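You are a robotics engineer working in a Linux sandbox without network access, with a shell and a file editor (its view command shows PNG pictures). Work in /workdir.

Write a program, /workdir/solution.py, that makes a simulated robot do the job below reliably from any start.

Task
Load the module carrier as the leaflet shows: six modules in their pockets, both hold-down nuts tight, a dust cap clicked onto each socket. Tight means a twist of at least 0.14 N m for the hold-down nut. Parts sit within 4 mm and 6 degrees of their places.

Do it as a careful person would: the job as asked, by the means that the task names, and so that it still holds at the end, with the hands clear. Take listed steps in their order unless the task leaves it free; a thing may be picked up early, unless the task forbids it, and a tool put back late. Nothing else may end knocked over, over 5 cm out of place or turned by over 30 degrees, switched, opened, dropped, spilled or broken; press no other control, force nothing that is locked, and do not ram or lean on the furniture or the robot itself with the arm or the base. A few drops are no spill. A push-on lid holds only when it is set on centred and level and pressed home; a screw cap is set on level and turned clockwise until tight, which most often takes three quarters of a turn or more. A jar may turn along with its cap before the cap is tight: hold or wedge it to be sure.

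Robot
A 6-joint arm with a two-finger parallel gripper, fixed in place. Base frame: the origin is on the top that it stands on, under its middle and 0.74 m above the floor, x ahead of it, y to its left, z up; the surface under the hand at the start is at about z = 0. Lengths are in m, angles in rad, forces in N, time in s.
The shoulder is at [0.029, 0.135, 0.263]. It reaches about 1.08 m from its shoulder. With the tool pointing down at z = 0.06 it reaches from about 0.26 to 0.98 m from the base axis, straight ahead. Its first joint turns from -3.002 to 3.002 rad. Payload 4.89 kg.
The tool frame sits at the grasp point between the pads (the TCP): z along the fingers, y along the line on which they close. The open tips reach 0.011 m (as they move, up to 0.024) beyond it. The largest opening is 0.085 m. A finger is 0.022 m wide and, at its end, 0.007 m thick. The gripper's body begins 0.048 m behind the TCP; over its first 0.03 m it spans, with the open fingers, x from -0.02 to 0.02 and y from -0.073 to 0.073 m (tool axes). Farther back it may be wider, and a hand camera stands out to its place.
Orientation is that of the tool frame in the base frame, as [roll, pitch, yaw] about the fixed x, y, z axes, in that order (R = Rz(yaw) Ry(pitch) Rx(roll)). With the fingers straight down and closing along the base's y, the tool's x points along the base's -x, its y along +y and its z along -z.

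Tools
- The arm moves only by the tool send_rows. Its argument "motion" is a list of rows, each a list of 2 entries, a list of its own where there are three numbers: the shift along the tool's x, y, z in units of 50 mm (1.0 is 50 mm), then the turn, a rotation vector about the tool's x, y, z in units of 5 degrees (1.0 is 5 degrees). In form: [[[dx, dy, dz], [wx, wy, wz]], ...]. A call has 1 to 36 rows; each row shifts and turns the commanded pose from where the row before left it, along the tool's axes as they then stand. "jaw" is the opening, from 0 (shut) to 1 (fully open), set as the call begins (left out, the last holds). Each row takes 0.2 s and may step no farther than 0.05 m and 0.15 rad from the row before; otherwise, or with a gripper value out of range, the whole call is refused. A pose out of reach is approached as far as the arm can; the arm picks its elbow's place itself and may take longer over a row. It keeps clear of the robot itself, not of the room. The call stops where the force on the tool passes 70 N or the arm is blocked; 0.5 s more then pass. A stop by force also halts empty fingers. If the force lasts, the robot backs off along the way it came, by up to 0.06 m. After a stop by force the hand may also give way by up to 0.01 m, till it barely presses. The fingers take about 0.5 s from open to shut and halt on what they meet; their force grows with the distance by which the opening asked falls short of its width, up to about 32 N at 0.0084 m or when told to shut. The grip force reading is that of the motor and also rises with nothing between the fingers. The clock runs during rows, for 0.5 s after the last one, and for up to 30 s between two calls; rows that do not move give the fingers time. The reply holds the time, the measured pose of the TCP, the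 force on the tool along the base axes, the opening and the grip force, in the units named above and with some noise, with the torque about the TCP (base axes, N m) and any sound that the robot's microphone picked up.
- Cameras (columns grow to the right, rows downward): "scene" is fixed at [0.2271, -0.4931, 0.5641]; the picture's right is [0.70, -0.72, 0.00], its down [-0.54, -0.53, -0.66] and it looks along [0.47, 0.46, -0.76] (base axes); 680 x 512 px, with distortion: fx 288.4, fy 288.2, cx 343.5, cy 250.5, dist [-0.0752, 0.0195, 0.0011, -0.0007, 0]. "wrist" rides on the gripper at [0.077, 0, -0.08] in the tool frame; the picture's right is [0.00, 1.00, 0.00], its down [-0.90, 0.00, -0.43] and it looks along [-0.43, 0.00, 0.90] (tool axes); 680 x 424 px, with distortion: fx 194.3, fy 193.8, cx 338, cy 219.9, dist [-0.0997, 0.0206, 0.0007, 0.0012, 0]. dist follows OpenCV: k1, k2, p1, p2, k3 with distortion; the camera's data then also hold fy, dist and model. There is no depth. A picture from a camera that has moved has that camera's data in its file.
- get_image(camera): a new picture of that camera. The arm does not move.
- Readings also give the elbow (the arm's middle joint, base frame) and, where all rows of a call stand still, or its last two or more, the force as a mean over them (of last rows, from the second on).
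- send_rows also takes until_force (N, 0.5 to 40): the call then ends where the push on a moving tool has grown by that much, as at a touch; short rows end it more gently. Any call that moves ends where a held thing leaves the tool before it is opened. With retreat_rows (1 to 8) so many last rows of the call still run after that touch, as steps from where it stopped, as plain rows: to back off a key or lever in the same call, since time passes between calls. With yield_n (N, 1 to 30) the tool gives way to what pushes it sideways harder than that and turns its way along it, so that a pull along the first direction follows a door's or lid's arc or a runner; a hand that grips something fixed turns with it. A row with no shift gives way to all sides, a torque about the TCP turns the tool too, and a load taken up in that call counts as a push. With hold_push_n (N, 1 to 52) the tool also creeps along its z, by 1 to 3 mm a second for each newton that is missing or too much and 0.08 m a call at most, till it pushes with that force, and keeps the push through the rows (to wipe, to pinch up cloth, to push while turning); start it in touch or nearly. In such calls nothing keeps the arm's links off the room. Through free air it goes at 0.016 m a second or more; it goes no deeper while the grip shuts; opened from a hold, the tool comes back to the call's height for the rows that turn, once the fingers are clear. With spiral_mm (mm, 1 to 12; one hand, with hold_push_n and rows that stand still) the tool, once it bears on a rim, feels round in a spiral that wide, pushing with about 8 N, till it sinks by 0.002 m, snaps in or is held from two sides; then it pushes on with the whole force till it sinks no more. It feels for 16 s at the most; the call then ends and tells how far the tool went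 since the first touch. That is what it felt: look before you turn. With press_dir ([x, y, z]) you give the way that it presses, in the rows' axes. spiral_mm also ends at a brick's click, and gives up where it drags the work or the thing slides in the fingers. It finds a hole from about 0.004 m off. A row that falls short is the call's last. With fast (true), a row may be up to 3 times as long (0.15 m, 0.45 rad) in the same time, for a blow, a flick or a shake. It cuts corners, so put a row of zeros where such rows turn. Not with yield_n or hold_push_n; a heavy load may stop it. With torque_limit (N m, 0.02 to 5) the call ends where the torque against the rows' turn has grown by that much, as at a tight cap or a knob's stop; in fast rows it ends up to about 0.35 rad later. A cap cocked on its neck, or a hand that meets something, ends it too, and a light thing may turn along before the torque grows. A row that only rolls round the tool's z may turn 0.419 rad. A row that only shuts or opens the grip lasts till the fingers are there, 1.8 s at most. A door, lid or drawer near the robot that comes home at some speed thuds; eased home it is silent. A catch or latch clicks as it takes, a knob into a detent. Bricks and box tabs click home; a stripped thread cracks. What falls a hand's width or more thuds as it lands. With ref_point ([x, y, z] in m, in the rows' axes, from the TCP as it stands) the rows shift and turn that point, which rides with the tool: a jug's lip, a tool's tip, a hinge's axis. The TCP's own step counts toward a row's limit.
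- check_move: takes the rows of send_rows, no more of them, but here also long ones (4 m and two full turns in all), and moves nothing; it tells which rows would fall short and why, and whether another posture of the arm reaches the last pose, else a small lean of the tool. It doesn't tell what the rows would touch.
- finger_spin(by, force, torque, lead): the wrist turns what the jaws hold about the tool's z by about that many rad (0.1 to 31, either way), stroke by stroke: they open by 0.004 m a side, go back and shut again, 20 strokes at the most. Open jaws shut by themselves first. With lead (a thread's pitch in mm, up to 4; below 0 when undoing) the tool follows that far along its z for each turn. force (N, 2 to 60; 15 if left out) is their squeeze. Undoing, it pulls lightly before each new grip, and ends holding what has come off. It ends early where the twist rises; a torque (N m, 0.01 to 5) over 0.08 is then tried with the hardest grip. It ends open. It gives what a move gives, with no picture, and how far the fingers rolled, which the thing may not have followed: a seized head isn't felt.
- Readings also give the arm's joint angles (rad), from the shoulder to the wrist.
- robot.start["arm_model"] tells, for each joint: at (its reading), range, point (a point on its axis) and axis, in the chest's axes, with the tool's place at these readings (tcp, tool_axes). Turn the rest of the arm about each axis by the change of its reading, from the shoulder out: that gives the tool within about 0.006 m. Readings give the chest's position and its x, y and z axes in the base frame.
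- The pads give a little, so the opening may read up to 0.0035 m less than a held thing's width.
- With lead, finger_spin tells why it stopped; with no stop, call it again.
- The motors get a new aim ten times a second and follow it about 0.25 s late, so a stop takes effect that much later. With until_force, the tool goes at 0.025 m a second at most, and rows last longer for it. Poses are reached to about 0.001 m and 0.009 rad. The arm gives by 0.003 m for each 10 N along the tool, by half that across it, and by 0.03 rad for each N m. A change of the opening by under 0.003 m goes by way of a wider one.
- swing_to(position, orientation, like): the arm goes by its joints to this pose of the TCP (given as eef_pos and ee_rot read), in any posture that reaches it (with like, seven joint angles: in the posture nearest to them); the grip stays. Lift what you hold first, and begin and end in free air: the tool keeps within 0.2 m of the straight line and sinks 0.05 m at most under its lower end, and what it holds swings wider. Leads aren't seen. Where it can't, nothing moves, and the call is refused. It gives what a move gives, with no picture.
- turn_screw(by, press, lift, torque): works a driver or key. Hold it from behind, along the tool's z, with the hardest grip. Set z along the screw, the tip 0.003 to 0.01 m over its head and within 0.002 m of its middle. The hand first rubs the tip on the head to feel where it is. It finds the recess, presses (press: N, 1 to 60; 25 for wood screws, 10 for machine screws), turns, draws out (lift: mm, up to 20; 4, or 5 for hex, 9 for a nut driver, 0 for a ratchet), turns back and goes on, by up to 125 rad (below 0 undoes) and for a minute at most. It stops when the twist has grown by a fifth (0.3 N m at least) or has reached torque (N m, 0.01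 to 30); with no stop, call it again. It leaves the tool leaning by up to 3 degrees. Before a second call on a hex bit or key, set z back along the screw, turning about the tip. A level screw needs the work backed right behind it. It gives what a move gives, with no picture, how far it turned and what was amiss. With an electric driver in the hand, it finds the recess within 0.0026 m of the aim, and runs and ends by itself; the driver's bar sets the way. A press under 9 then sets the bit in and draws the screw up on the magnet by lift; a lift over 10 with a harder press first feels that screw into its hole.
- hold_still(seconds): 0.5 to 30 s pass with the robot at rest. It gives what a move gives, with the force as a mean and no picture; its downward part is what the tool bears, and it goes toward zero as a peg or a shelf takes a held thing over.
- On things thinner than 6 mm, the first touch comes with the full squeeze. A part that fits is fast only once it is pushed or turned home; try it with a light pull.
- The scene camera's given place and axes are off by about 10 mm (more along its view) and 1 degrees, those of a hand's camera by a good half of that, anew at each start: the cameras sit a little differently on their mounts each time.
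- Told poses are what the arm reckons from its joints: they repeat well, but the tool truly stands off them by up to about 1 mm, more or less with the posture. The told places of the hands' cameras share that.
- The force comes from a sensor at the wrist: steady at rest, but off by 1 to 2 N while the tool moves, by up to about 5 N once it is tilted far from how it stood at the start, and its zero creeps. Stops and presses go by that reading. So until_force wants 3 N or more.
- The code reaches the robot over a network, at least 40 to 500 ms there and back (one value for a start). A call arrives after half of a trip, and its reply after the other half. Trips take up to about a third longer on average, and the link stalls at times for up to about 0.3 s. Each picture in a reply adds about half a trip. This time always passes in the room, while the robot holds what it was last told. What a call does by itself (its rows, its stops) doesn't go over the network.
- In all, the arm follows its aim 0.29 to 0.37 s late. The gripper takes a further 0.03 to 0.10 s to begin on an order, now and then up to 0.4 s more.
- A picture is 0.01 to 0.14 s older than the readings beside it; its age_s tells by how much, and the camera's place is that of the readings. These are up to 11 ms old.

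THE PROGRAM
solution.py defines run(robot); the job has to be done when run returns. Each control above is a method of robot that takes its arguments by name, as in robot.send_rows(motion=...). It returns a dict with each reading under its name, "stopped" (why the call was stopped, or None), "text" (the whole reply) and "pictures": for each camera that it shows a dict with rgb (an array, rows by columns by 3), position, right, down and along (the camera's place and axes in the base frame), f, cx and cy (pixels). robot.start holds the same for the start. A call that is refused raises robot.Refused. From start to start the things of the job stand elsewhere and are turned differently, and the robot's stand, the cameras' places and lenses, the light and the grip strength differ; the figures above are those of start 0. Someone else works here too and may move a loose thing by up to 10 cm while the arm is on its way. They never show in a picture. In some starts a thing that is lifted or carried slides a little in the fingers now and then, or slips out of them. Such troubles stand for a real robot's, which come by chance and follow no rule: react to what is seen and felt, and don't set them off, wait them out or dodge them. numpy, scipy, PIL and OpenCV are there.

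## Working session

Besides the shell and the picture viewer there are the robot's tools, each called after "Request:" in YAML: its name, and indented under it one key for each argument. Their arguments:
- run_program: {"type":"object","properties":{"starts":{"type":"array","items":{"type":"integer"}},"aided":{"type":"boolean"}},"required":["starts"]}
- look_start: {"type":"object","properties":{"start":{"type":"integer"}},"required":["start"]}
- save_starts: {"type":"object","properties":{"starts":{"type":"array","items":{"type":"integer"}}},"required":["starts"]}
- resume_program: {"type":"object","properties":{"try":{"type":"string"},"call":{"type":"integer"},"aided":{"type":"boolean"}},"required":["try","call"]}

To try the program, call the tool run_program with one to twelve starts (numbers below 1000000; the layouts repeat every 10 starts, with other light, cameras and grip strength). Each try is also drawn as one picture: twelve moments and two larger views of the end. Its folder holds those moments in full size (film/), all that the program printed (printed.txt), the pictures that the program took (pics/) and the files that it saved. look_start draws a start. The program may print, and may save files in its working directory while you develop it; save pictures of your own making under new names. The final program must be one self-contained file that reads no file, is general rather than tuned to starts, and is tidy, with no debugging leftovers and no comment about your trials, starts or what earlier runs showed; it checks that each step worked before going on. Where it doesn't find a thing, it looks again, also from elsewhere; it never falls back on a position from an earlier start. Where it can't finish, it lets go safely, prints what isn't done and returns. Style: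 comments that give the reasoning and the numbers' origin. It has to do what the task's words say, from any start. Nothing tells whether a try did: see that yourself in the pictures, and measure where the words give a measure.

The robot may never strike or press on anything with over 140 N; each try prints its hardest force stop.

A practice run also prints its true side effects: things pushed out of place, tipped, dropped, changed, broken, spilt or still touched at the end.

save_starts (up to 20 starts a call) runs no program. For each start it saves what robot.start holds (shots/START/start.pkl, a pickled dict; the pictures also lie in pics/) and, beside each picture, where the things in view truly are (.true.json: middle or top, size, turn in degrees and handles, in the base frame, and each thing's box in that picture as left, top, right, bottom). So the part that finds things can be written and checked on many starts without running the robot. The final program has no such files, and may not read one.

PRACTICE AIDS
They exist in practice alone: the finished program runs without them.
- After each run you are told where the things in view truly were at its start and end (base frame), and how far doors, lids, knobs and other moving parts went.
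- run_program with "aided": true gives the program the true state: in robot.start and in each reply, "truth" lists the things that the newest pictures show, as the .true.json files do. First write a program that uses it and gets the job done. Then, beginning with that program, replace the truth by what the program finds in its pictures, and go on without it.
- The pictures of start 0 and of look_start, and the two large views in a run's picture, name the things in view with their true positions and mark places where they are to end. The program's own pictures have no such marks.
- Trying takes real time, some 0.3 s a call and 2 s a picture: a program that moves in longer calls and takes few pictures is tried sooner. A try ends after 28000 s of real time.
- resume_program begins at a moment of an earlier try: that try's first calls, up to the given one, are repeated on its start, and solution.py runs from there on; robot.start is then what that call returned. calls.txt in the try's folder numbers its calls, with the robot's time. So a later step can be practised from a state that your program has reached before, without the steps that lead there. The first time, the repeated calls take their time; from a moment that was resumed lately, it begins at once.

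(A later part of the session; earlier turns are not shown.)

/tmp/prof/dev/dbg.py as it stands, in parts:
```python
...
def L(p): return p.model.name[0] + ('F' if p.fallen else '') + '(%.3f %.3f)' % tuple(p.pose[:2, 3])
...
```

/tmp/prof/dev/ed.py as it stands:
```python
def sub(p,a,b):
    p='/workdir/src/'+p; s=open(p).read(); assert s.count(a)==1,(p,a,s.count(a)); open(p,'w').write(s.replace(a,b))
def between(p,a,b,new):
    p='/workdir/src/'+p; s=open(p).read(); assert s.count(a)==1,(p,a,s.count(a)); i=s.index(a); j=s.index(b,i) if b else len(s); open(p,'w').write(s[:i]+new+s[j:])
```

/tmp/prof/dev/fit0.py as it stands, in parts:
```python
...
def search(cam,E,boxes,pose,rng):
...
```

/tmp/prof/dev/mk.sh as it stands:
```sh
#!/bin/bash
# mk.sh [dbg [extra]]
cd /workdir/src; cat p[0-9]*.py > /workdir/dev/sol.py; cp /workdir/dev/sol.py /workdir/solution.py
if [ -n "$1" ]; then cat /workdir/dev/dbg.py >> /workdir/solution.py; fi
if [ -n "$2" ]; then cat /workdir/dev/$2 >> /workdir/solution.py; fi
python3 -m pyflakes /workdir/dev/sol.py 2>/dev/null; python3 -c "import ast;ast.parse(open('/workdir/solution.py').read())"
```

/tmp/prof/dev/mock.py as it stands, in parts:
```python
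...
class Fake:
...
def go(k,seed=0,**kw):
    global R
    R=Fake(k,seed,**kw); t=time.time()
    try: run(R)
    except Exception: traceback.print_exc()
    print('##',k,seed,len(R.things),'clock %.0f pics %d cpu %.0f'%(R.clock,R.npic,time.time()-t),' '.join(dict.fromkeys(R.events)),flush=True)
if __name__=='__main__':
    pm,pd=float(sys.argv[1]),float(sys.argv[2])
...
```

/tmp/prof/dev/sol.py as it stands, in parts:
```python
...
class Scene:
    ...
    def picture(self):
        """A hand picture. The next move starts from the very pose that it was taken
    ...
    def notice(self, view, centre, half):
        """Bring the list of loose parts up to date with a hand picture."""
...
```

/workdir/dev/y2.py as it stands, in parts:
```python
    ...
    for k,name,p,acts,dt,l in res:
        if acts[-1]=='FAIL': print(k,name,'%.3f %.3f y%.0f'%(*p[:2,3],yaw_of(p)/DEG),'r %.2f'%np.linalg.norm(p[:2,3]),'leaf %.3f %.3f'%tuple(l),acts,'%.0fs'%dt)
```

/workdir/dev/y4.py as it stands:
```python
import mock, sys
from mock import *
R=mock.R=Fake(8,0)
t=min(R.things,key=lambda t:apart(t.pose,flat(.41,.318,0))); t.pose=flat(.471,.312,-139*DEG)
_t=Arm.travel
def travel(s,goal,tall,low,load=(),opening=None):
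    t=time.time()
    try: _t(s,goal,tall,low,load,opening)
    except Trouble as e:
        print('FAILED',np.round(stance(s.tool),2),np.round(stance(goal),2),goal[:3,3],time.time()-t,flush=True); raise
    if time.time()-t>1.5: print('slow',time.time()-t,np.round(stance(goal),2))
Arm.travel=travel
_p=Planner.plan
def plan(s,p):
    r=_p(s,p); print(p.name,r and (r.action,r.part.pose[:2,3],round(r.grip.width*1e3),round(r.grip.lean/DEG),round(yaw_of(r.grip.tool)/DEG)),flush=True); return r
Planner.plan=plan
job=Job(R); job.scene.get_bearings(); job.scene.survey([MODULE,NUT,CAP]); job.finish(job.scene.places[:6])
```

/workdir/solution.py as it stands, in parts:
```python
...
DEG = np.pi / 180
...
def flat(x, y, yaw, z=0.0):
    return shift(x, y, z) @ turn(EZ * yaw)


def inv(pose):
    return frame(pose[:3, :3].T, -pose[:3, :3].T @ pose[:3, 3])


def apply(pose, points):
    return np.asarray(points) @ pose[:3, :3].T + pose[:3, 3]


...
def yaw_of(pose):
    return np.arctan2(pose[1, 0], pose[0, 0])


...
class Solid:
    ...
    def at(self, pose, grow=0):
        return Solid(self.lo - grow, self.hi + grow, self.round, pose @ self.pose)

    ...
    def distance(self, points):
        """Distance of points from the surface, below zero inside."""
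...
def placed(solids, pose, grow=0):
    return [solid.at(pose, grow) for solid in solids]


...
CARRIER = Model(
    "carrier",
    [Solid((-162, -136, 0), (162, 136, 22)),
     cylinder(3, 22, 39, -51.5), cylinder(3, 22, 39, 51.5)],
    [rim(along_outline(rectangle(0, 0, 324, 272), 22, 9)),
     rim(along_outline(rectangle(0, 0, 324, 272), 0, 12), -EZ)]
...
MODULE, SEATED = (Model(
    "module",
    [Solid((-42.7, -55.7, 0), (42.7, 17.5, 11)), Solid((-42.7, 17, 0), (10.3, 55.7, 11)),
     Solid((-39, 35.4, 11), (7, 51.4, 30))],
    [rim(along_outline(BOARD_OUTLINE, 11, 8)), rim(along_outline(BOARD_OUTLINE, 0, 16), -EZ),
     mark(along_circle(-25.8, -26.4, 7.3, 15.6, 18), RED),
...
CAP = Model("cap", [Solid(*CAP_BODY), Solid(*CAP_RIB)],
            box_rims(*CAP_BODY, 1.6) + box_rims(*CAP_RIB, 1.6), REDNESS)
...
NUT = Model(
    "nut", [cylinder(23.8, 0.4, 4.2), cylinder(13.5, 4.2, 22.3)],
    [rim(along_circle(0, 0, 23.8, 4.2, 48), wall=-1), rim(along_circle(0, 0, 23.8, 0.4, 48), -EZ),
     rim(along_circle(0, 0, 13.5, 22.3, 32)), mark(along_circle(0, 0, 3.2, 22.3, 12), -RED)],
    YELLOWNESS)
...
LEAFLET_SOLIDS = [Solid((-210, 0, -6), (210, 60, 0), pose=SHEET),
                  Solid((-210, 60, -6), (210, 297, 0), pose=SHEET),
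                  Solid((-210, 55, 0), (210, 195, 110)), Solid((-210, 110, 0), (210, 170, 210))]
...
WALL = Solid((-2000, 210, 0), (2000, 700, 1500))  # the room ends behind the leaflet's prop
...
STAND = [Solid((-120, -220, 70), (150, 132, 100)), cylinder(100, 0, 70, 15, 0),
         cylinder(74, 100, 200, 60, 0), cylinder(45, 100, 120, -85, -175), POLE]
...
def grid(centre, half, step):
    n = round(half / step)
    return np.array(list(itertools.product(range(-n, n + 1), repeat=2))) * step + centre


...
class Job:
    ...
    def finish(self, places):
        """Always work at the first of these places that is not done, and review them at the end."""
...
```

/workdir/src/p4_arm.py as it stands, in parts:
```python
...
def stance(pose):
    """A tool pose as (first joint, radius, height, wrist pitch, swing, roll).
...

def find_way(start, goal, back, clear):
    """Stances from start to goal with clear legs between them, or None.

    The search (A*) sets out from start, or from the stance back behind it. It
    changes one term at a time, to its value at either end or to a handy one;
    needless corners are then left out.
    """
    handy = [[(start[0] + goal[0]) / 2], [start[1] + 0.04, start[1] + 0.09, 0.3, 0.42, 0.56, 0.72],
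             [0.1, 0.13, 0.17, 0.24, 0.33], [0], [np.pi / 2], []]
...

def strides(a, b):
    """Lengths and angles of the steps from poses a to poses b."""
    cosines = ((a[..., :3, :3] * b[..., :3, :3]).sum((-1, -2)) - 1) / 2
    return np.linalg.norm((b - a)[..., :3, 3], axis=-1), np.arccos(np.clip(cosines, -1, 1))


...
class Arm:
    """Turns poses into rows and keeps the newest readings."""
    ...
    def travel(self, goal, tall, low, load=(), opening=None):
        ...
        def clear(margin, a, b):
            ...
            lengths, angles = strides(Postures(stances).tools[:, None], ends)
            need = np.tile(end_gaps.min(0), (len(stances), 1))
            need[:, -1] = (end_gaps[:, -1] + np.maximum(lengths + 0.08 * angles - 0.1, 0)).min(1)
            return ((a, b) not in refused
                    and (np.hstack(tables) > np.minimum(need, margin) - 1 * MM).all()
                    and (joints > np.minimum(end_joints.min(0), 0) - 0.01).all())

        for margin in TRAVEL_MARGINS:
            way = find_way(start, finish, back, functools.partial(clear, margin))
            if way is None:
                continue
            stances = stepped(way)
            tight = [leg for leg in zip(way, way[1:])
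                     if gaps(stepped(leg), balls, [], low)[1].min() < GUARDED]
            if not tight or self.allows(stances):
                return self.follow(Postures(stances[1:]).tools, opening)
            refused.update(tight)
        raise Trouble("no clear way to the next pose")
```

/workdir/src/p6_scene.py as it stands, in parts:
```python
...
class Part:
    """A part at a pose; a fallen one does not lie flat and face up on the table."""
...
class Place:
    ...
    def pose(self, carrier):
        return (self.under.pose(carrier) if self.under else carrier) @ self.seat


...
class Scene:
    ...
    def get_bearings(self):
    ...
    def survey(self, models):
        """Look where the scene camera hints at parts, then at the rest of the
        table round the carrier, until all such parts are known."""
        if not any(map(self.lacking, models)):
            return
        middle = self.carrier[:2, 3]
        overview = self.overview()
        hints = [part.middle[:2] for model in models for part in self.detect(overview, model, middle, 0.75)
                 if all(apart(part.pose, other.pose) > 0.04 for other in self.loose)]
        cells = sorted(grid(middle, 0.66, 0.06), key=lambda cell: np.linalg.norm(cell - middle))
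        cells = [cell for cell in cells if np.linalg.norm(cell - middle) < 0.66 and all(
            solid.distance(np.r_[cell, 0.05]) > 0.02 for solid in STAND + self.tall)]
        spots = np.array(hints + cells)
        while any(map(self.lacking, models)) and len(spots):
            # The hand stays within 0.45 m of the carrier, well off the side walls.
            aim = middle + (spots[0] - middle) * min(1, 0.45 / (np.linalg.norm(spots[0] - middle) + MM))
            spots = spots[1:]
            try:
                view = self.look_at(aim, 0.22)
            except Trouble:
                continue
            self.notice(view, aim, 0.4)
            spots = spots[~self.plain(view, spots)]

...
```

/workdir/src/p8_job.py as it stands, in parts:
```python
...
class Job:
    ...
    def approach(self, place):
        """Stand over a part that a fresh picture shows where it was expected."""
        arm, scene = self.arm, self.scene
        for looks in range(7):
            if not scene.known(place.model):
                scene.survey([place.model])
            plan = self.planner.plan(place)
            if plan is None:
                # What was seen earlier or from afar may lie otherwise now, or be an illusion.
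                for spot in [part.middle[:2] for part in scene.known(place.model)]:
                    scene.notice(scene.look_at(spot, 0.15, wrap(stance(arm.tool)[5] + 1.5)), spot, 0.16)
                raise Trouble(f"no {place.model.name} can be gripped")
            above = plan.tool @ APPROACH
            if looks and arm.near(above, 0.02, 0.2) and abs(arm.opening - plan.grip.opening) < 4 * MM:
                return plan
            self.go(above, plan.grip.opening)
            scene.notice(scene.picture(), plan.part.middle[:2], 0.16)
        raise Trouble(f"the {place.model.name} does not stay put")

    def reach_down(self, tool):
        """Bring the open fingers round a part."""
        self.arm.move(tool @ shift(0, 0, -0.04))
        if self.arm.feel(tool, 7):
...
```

View /tmp/a.png

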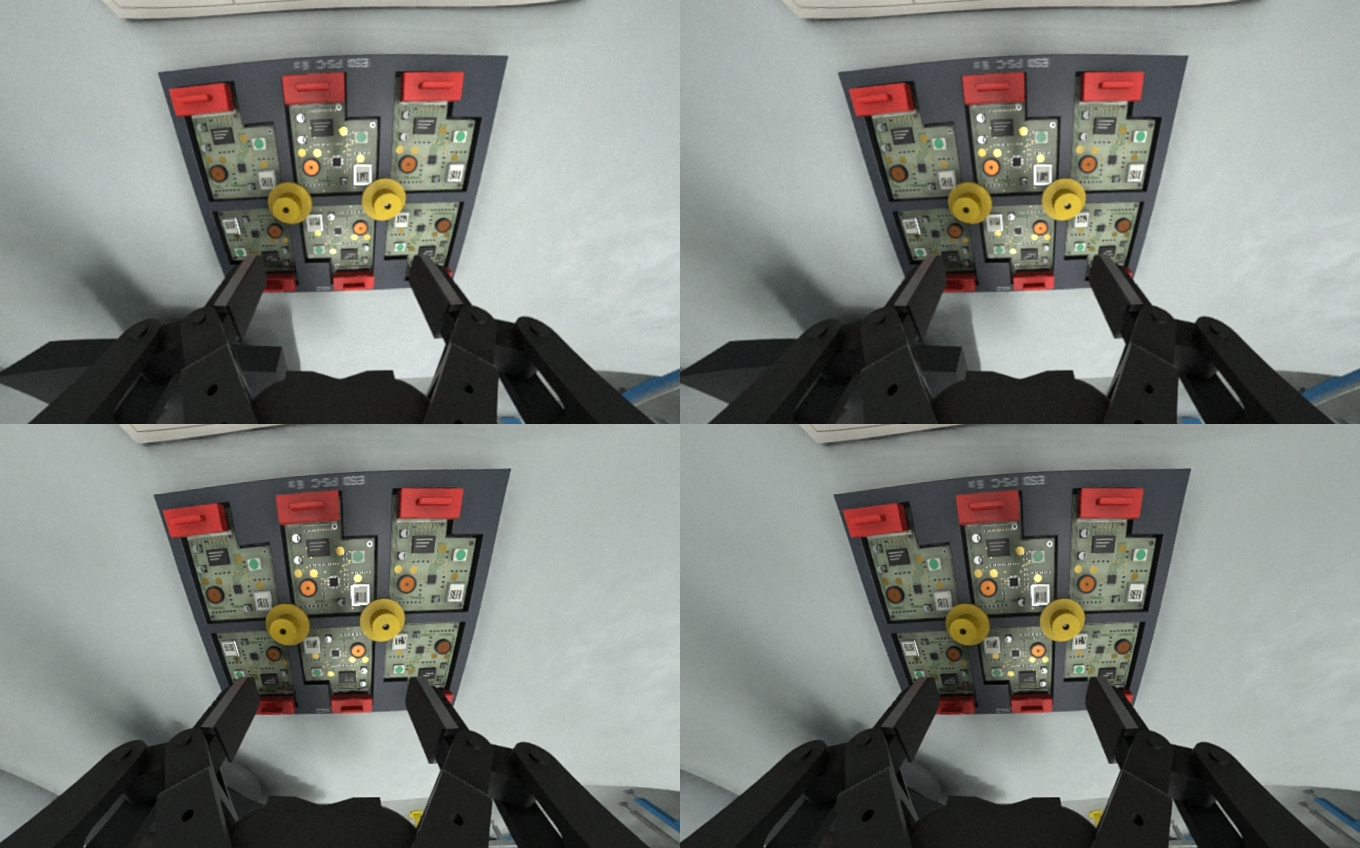

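```bash
cd /workdir/dev; cp -r ../src /tmp/src_037; python3 - <<'E'
from ed import *
between('p4_arm.py','def find_way(start, goal, back, clear):','def strides(a, b):','''def find_way(start, goal, back, clear, coarse):
    """Stances from start to goal with clear legs between them, or None.

    The search (A*) sets out from start, or from the stance back behind it. It
    changes one term at a time, to its value at either end or to a handy one;
    needless corners are then left out. A coarse search changes all four angles
    in one leg, so that it gets as far as the wide detours round the leaflet.
    """
    handy = [[(start[0] + goal[0]) / 2], [start[1] + 0.04, start[1] + 0.09, 0.3, 0.42, 0.56, 0.72],
             [0.1, 0.13, 0.17, 0.24, 0.33], [0], [np.pi / 2], []]
    changes = [{k: value} for k in ((1, 2) if coarse else range(6))
               for value in [start[k], goal[k]] + handy[k]]
    if coarse:
        changes += [{k: goal[k] for k in (0, 3, 4, 5)}, {3: 0, 4: np.pi / 2}]
    weights = np.array([0.6, 1, 2, 0.25, 0.25, 0.1])  # about the hand's path for a unit of each
    queue, seen = [(0, 0, [start]), (1, 0.1, [start, back])], set()
    while queue and len(seen) < 300:
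        _, cost, way = heapq.heappop(queue)
        here = way[-1]
        if here in seen or (len(way) > 1 and not clear(way[-2], here)):
            continue
        seen.add(here)
        if clear(here, goal):
            way.append(goal)
            for k in range(len(way) - 2, 0, -1):
                if clear(way[k - 1], way[k + 1]):
                    del way[k]
            return way
        for change in changes:
            there = tuple(change.get(k, value) for k, value in enumerate(here))
            spent = cost + np.abs(np.subtract(there, here)) @ weights + 0.02
            left = np.abs(np.subtract(there, goal)) @ weights
            heapq.heappush(queue, (spent + left, spent, way + [there]))
    return None


''')
sub('p4_arm.py','''            way = find_way(start, finish, back, functools.partial(clear, margin))
''','''            search = functools.partial(find_way, start, finish, back, functools.partial(clear, margin))
            way = search(coarse=False) or search(coarse=True)
''')
sub('p8_job.py','''            self.go(above, plan.grip.opening)
            scene.notice(scene.picture(), plan.part.middle[:2], 0.16)
''','''            try:
                self.go(above, plan.grip.opening)
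            except Trouble:
                self.planner.tried[plan.grip] += 1  # another grip may be easier to get to
                raise
            scene.notice(scene.picture(), plan.part.middle[:2], 0.16)
''')
E
cd ..; dev/mk.sh; cd dev; cat > y6.py <<'E'
import mock, sys
from mock import *
_t=Arm.travel
def travel(s,goal,tall,low,load=(),opening=None):
    t=time.time(); a=np.round(stance(s.tool),2)
    try: _t(s,goal,tall,low,load,opening)
    except Trouble as e:
        if 'way' in str(e): print('FAILED',a,np.round(stance(goal),2),goal[:3,3],time.time()-t,flush=True)
        raise
    if time.time()-t>1.5: print('slow',time.time()-t,a,np.round(stance(goal),2),flush=True)
Arm.travel=travel
go(9,9,pmove=.05,pdrop=.003)
E
(timeout 100 python3 y4.py | tail -5) & timeout 130 python3 y6.py; wait
```

```text
module 5 ('put', array([ 0.25, -0.04]), 46, 22, -90)
module 6 ('put', array([0.47, 0.31]), 46, -30, -90)
slow 12.586052417755127 [ 0.62  0.53  0.1  -0.05  2.09  1.46]
module 6 ('put', array([0.47, 0.31]), 46, -30, -90)
slow 3.6385700702667236 [-1.15  0.47  0.11 -0.49  1.38 -0.34]
FAILED [-0.36  0.47  0.23  0.    1.57 -0.36] [-2.62  0.32  0.18  0.69  1.68 -0.13] [-0.16 -0.25  0.18] 44.296438455581665
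FAILED [-0.45  0.44  0.22 -0.32  1.42 -0.43] [-2.74  0.28  0.18  0.68  1.76 -0.23] [-0.16 -0.19  0.18] 51.56722903251648
```

```bash
cd /workdir/dev; python3 - <<'E'
from ed import *
sub('p6_scene.py','''        cells = sorted(grid(middle, 0.66, 0.06), key=lambda cell: np.linalg.norm(cell - middle))
''','''        # The nearest cells go first, but those behind the base last: its pole is in the way there.
        cells = sorted(grid(middle, 0.66, 0.06), key=lambda cell: (cell[0] < 0, np.linalg.norm(cell - middle)))
''')
E
cd ..; dev/mk.sh; awk 'length>110 {print FNR": "$0}' solution.py; cd dev; cat > y7.py <<'E'
"""Whole steps in the mock with one displaced part left of its kind."""
import mock, sys, io, contextlib, collections
from mock import *
from multiprocessing import Pool
def case(args):
    k,seed,n=args
    rng=np.random.default_rng(1000*k+seed); out=[]; order=[MODULE,NUT,CAP]
    for _ in range(n):
        R=mock.R=Fake(k,seed); job=Job(R); sc=job.scene; sc.get_bearings()
        sc.table+=[t.pose[:2,3] for t in R.things]
        w=np.array([3 if t.model is MODULE else 1 for t in R.things],float)
        t=R.things[rng.choice(len(w),p=w/w.sum())]
        later=[o for o in R.things if order.index(o.model)>order.index(t.model)]
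        S=placed(CARRIER.solids,R.carrier)+placed(LEAFLET_SOLIDS,R.L['leaflet'])+[WALL.at(R.L['leaflet'])]+STAND+[x for o in later for x in placed(o.model.solids,o.pose)]
        for i in range(100):
            a=rng.uniform(0,6.283); r=rng.uniform(.04,.1)
            p=flat(*(t.pose[:2,3]+r*np.array([np.cos(a),np.sin(a)])),yaw_of(t.pose)+rng.uniform(-.3,.3))
            if min(x.distance(apply(p,t.model.hull)).min() for x in S)>.008 and np.linalg.norm(p[:2,3])<1.12: break
        else: continue
        t.pose=p
        places=[pl for pl in sc.places if pl.model is t.model]; place=places[rng.integers(len(places))]
        rest=[o for o in R.things if o is not t and o not in later]
        for pl in sc.places:
            if order.index(pl.model)<=order.index(t.model) and pl is not place:
                o=next(o for o in rest if o.model is pl.model); rest.remove(o); o.pose=pl.pose(sc.carrier); pl.filled=pl.done=True
        sc.loose=[Part(o.model,o.pose) for o in later+[t]]
        job.tighten=lambda pl:None; job.review=lambda:None
        t0=time.time(); txt=io.StringIO(); ok=True
        with contextlib.redirect_stdout(txt):
            try: job.finish([place])
            except Trouble: ok=False
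        ev=[e for e in dict.fromkeys(R.events) if not e.startswith('put')]
        out.append((k,t.model.name,ok,txt.getvalue(),ev,time.time()-t0))
        if not ok or txt.getvalue() or time.time()-t0>15 or any(e[:3] in('HIT','RAM','UNR') for e in ev):
            print(k,place.name,'ok' if ok else 'FAIL','%.3f %.3f y%.0f'%(*p[:2,3],yaw_of(p)/DEG),'leaf %.3f %.3f'%tuple((inv(R.L['leaflet'])@p)[:2,3]),ev,dict(collections.Counter(txt.getvalue().split('\n')[:-1])),'%.0fs'%(time.time()-t0),flush=True)
    return out
if __name__=='__main__':
    with Pool(2) as pool: res=sum(pool.map(case,[(k,s,int(sys.argv[3])) for s in range(int(sys.argv[1]),int(sys.argv[2])) for k in range(10)],1),[])
    print(len(res),sum(r[2] for r in res))
E
timeout 560 python3 y7.py 0 3 25
```

```text
1326:         cells = sorted(grid(middle, 0.66, 0.06), key=lambda cell: (cell[0] < 0, np.linalg.norm(cell - middle)))
1 module 2 ok 0.329 0.095 y85 leaf -0.236 -0.209 [] {'module 2: the module does not show between the fingers': 2} 2s
0 module 2 ok 0.971 -0.128 y-19 leaf 0.375 0.065 [] {'module 2: no clear way to the next pose': 1} 17s
1 module 5 ok 0.257 0.092 y81 leaf -0.284 -0.263 ['park:m38'] {'module 5: the module does not show between the fingers': 4} 3s
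7 module 2 ok 0.286 -0.115 y40 leaf -0.202 -0.270 [] {'module 2: the module does not show between the fingers': 2} 1s
8 module 2 ok 0.298 0.124 y92 leaf -0.290 -0.176 [] {'module 2: the module does not show between the fingers': 3} 2s
8 module 2 ok 0.255 0.204 y97 leaf -0.377 -0.149 [] {'module 2: the module does not show between the fingers': 2} 1s
2 module 6 ok 0.285 0.073 y60 leaf -0.277 -0.212 ['park:m-22'] {'module 6: the module does not show between the fingers': 4} 3s
0 module 2 ok 0.987 -0.123 y-2 leaf 0.384 0.079 [] {'module 2: no clear way to the next pose': 1} 32s
5 cap 2 FAIL 0.655 -0.664 y-30 leaf 0.249 0.118 [] {'cap 2: no cap can be gripped': 10} 11s
6 module 4 FAIL 0.901 0.664 y-67 leaf -0.458 -0.341 ['drag:m45', 'drag:m52', 'drag:m60'] {'module 4: the fingers missed the module': 10} 21s
5 cap 1 ok 0.625 -0.718 y-17 leaf 0.303 0.087 [] {'cap 1: no clear way to the next pose': 1} 57s
7 module 3 ok 0.270 -0.092 y22 leaf -0.226 -0.285 [] {'module 3: the module does not show between the fingers': 1} 1s
7 module 2 ok 0.260 -0.096 y68 leaf -0.222 -0.295 ['park:m-30'] {'module 2: the module does not show between the fingers': 3} 2s
7 module 2 ok 0.305 -0.030 y41 leaf -0.285 -0.246 [] {'module 2: the module does not show between the fingers': 2} 1s
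```

```bash
cd /workdir/dev; python3 - <<'E'
from ed import *
sub('p6_scene.py','''        # The nearest cells go first, but those behind the base last: its pole is in the way there.
        cells = sorted(grid(middle, 0.66, 0.06), key=lambda cell: (cell[0] < 0, np.linalg.norm(cell - middle)))
        cells = [cell for cell in cells if np.linalg.norm(cell - middle) < 0.66 and all(
            solid.distance(np.r_[cell, 0.05]) > 0.02 for solid in STAND + self.tall)]
''','''        cells = [cell for cell in grid(middle, 0.66, 0.06) if np.linalg.norm(cell - middle) < 0.66 and all(
            solid.distance(np.r_[cell, 0.05]) > 0.02 for solid in STAND + self.tall)]
        # The nearest cells go first, but those behind the base last: its pole is in the way there.
        cells.sort(key=lambda cell: (cell[0] < 0, np.linalg.norm(cell - middle)))
''')
E
cd ..; dev/mk.sh; awk 'length>110 {print FNR": "$0}' solution.py; cd dev; timeout 100 python3 mock.py 0.05 0.003 9 8 | grep '##' & timeout 100 python3 mock.py 0.05 0.003 3 5 | grep '##'; wait; cp /workdir/solution.py /tmp/final_candidate_2.py
```

```text
## 3 3 14 clock 864 pics 99 cpu 13 drop module put:m8 put:m22 park:m22 put:m-8 move cap stroke34 put:c-15
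## 5 5 14 clock 959 pics 124 cpu 12 move cap drop module put:m8 put:m-8 put:m-15 put:m-22 move nut stroke34 drop cap put:c8 put:c-15 put:c-30
## 9 9 14 clock 942 pics 112 cpu 20 move module move nut put:m22 park:m60 stroke34 move cap put:c-8
## 8 8 14 clock 824 pics 92 cpu 12 move module put:m22 stroke34 put:n8
```

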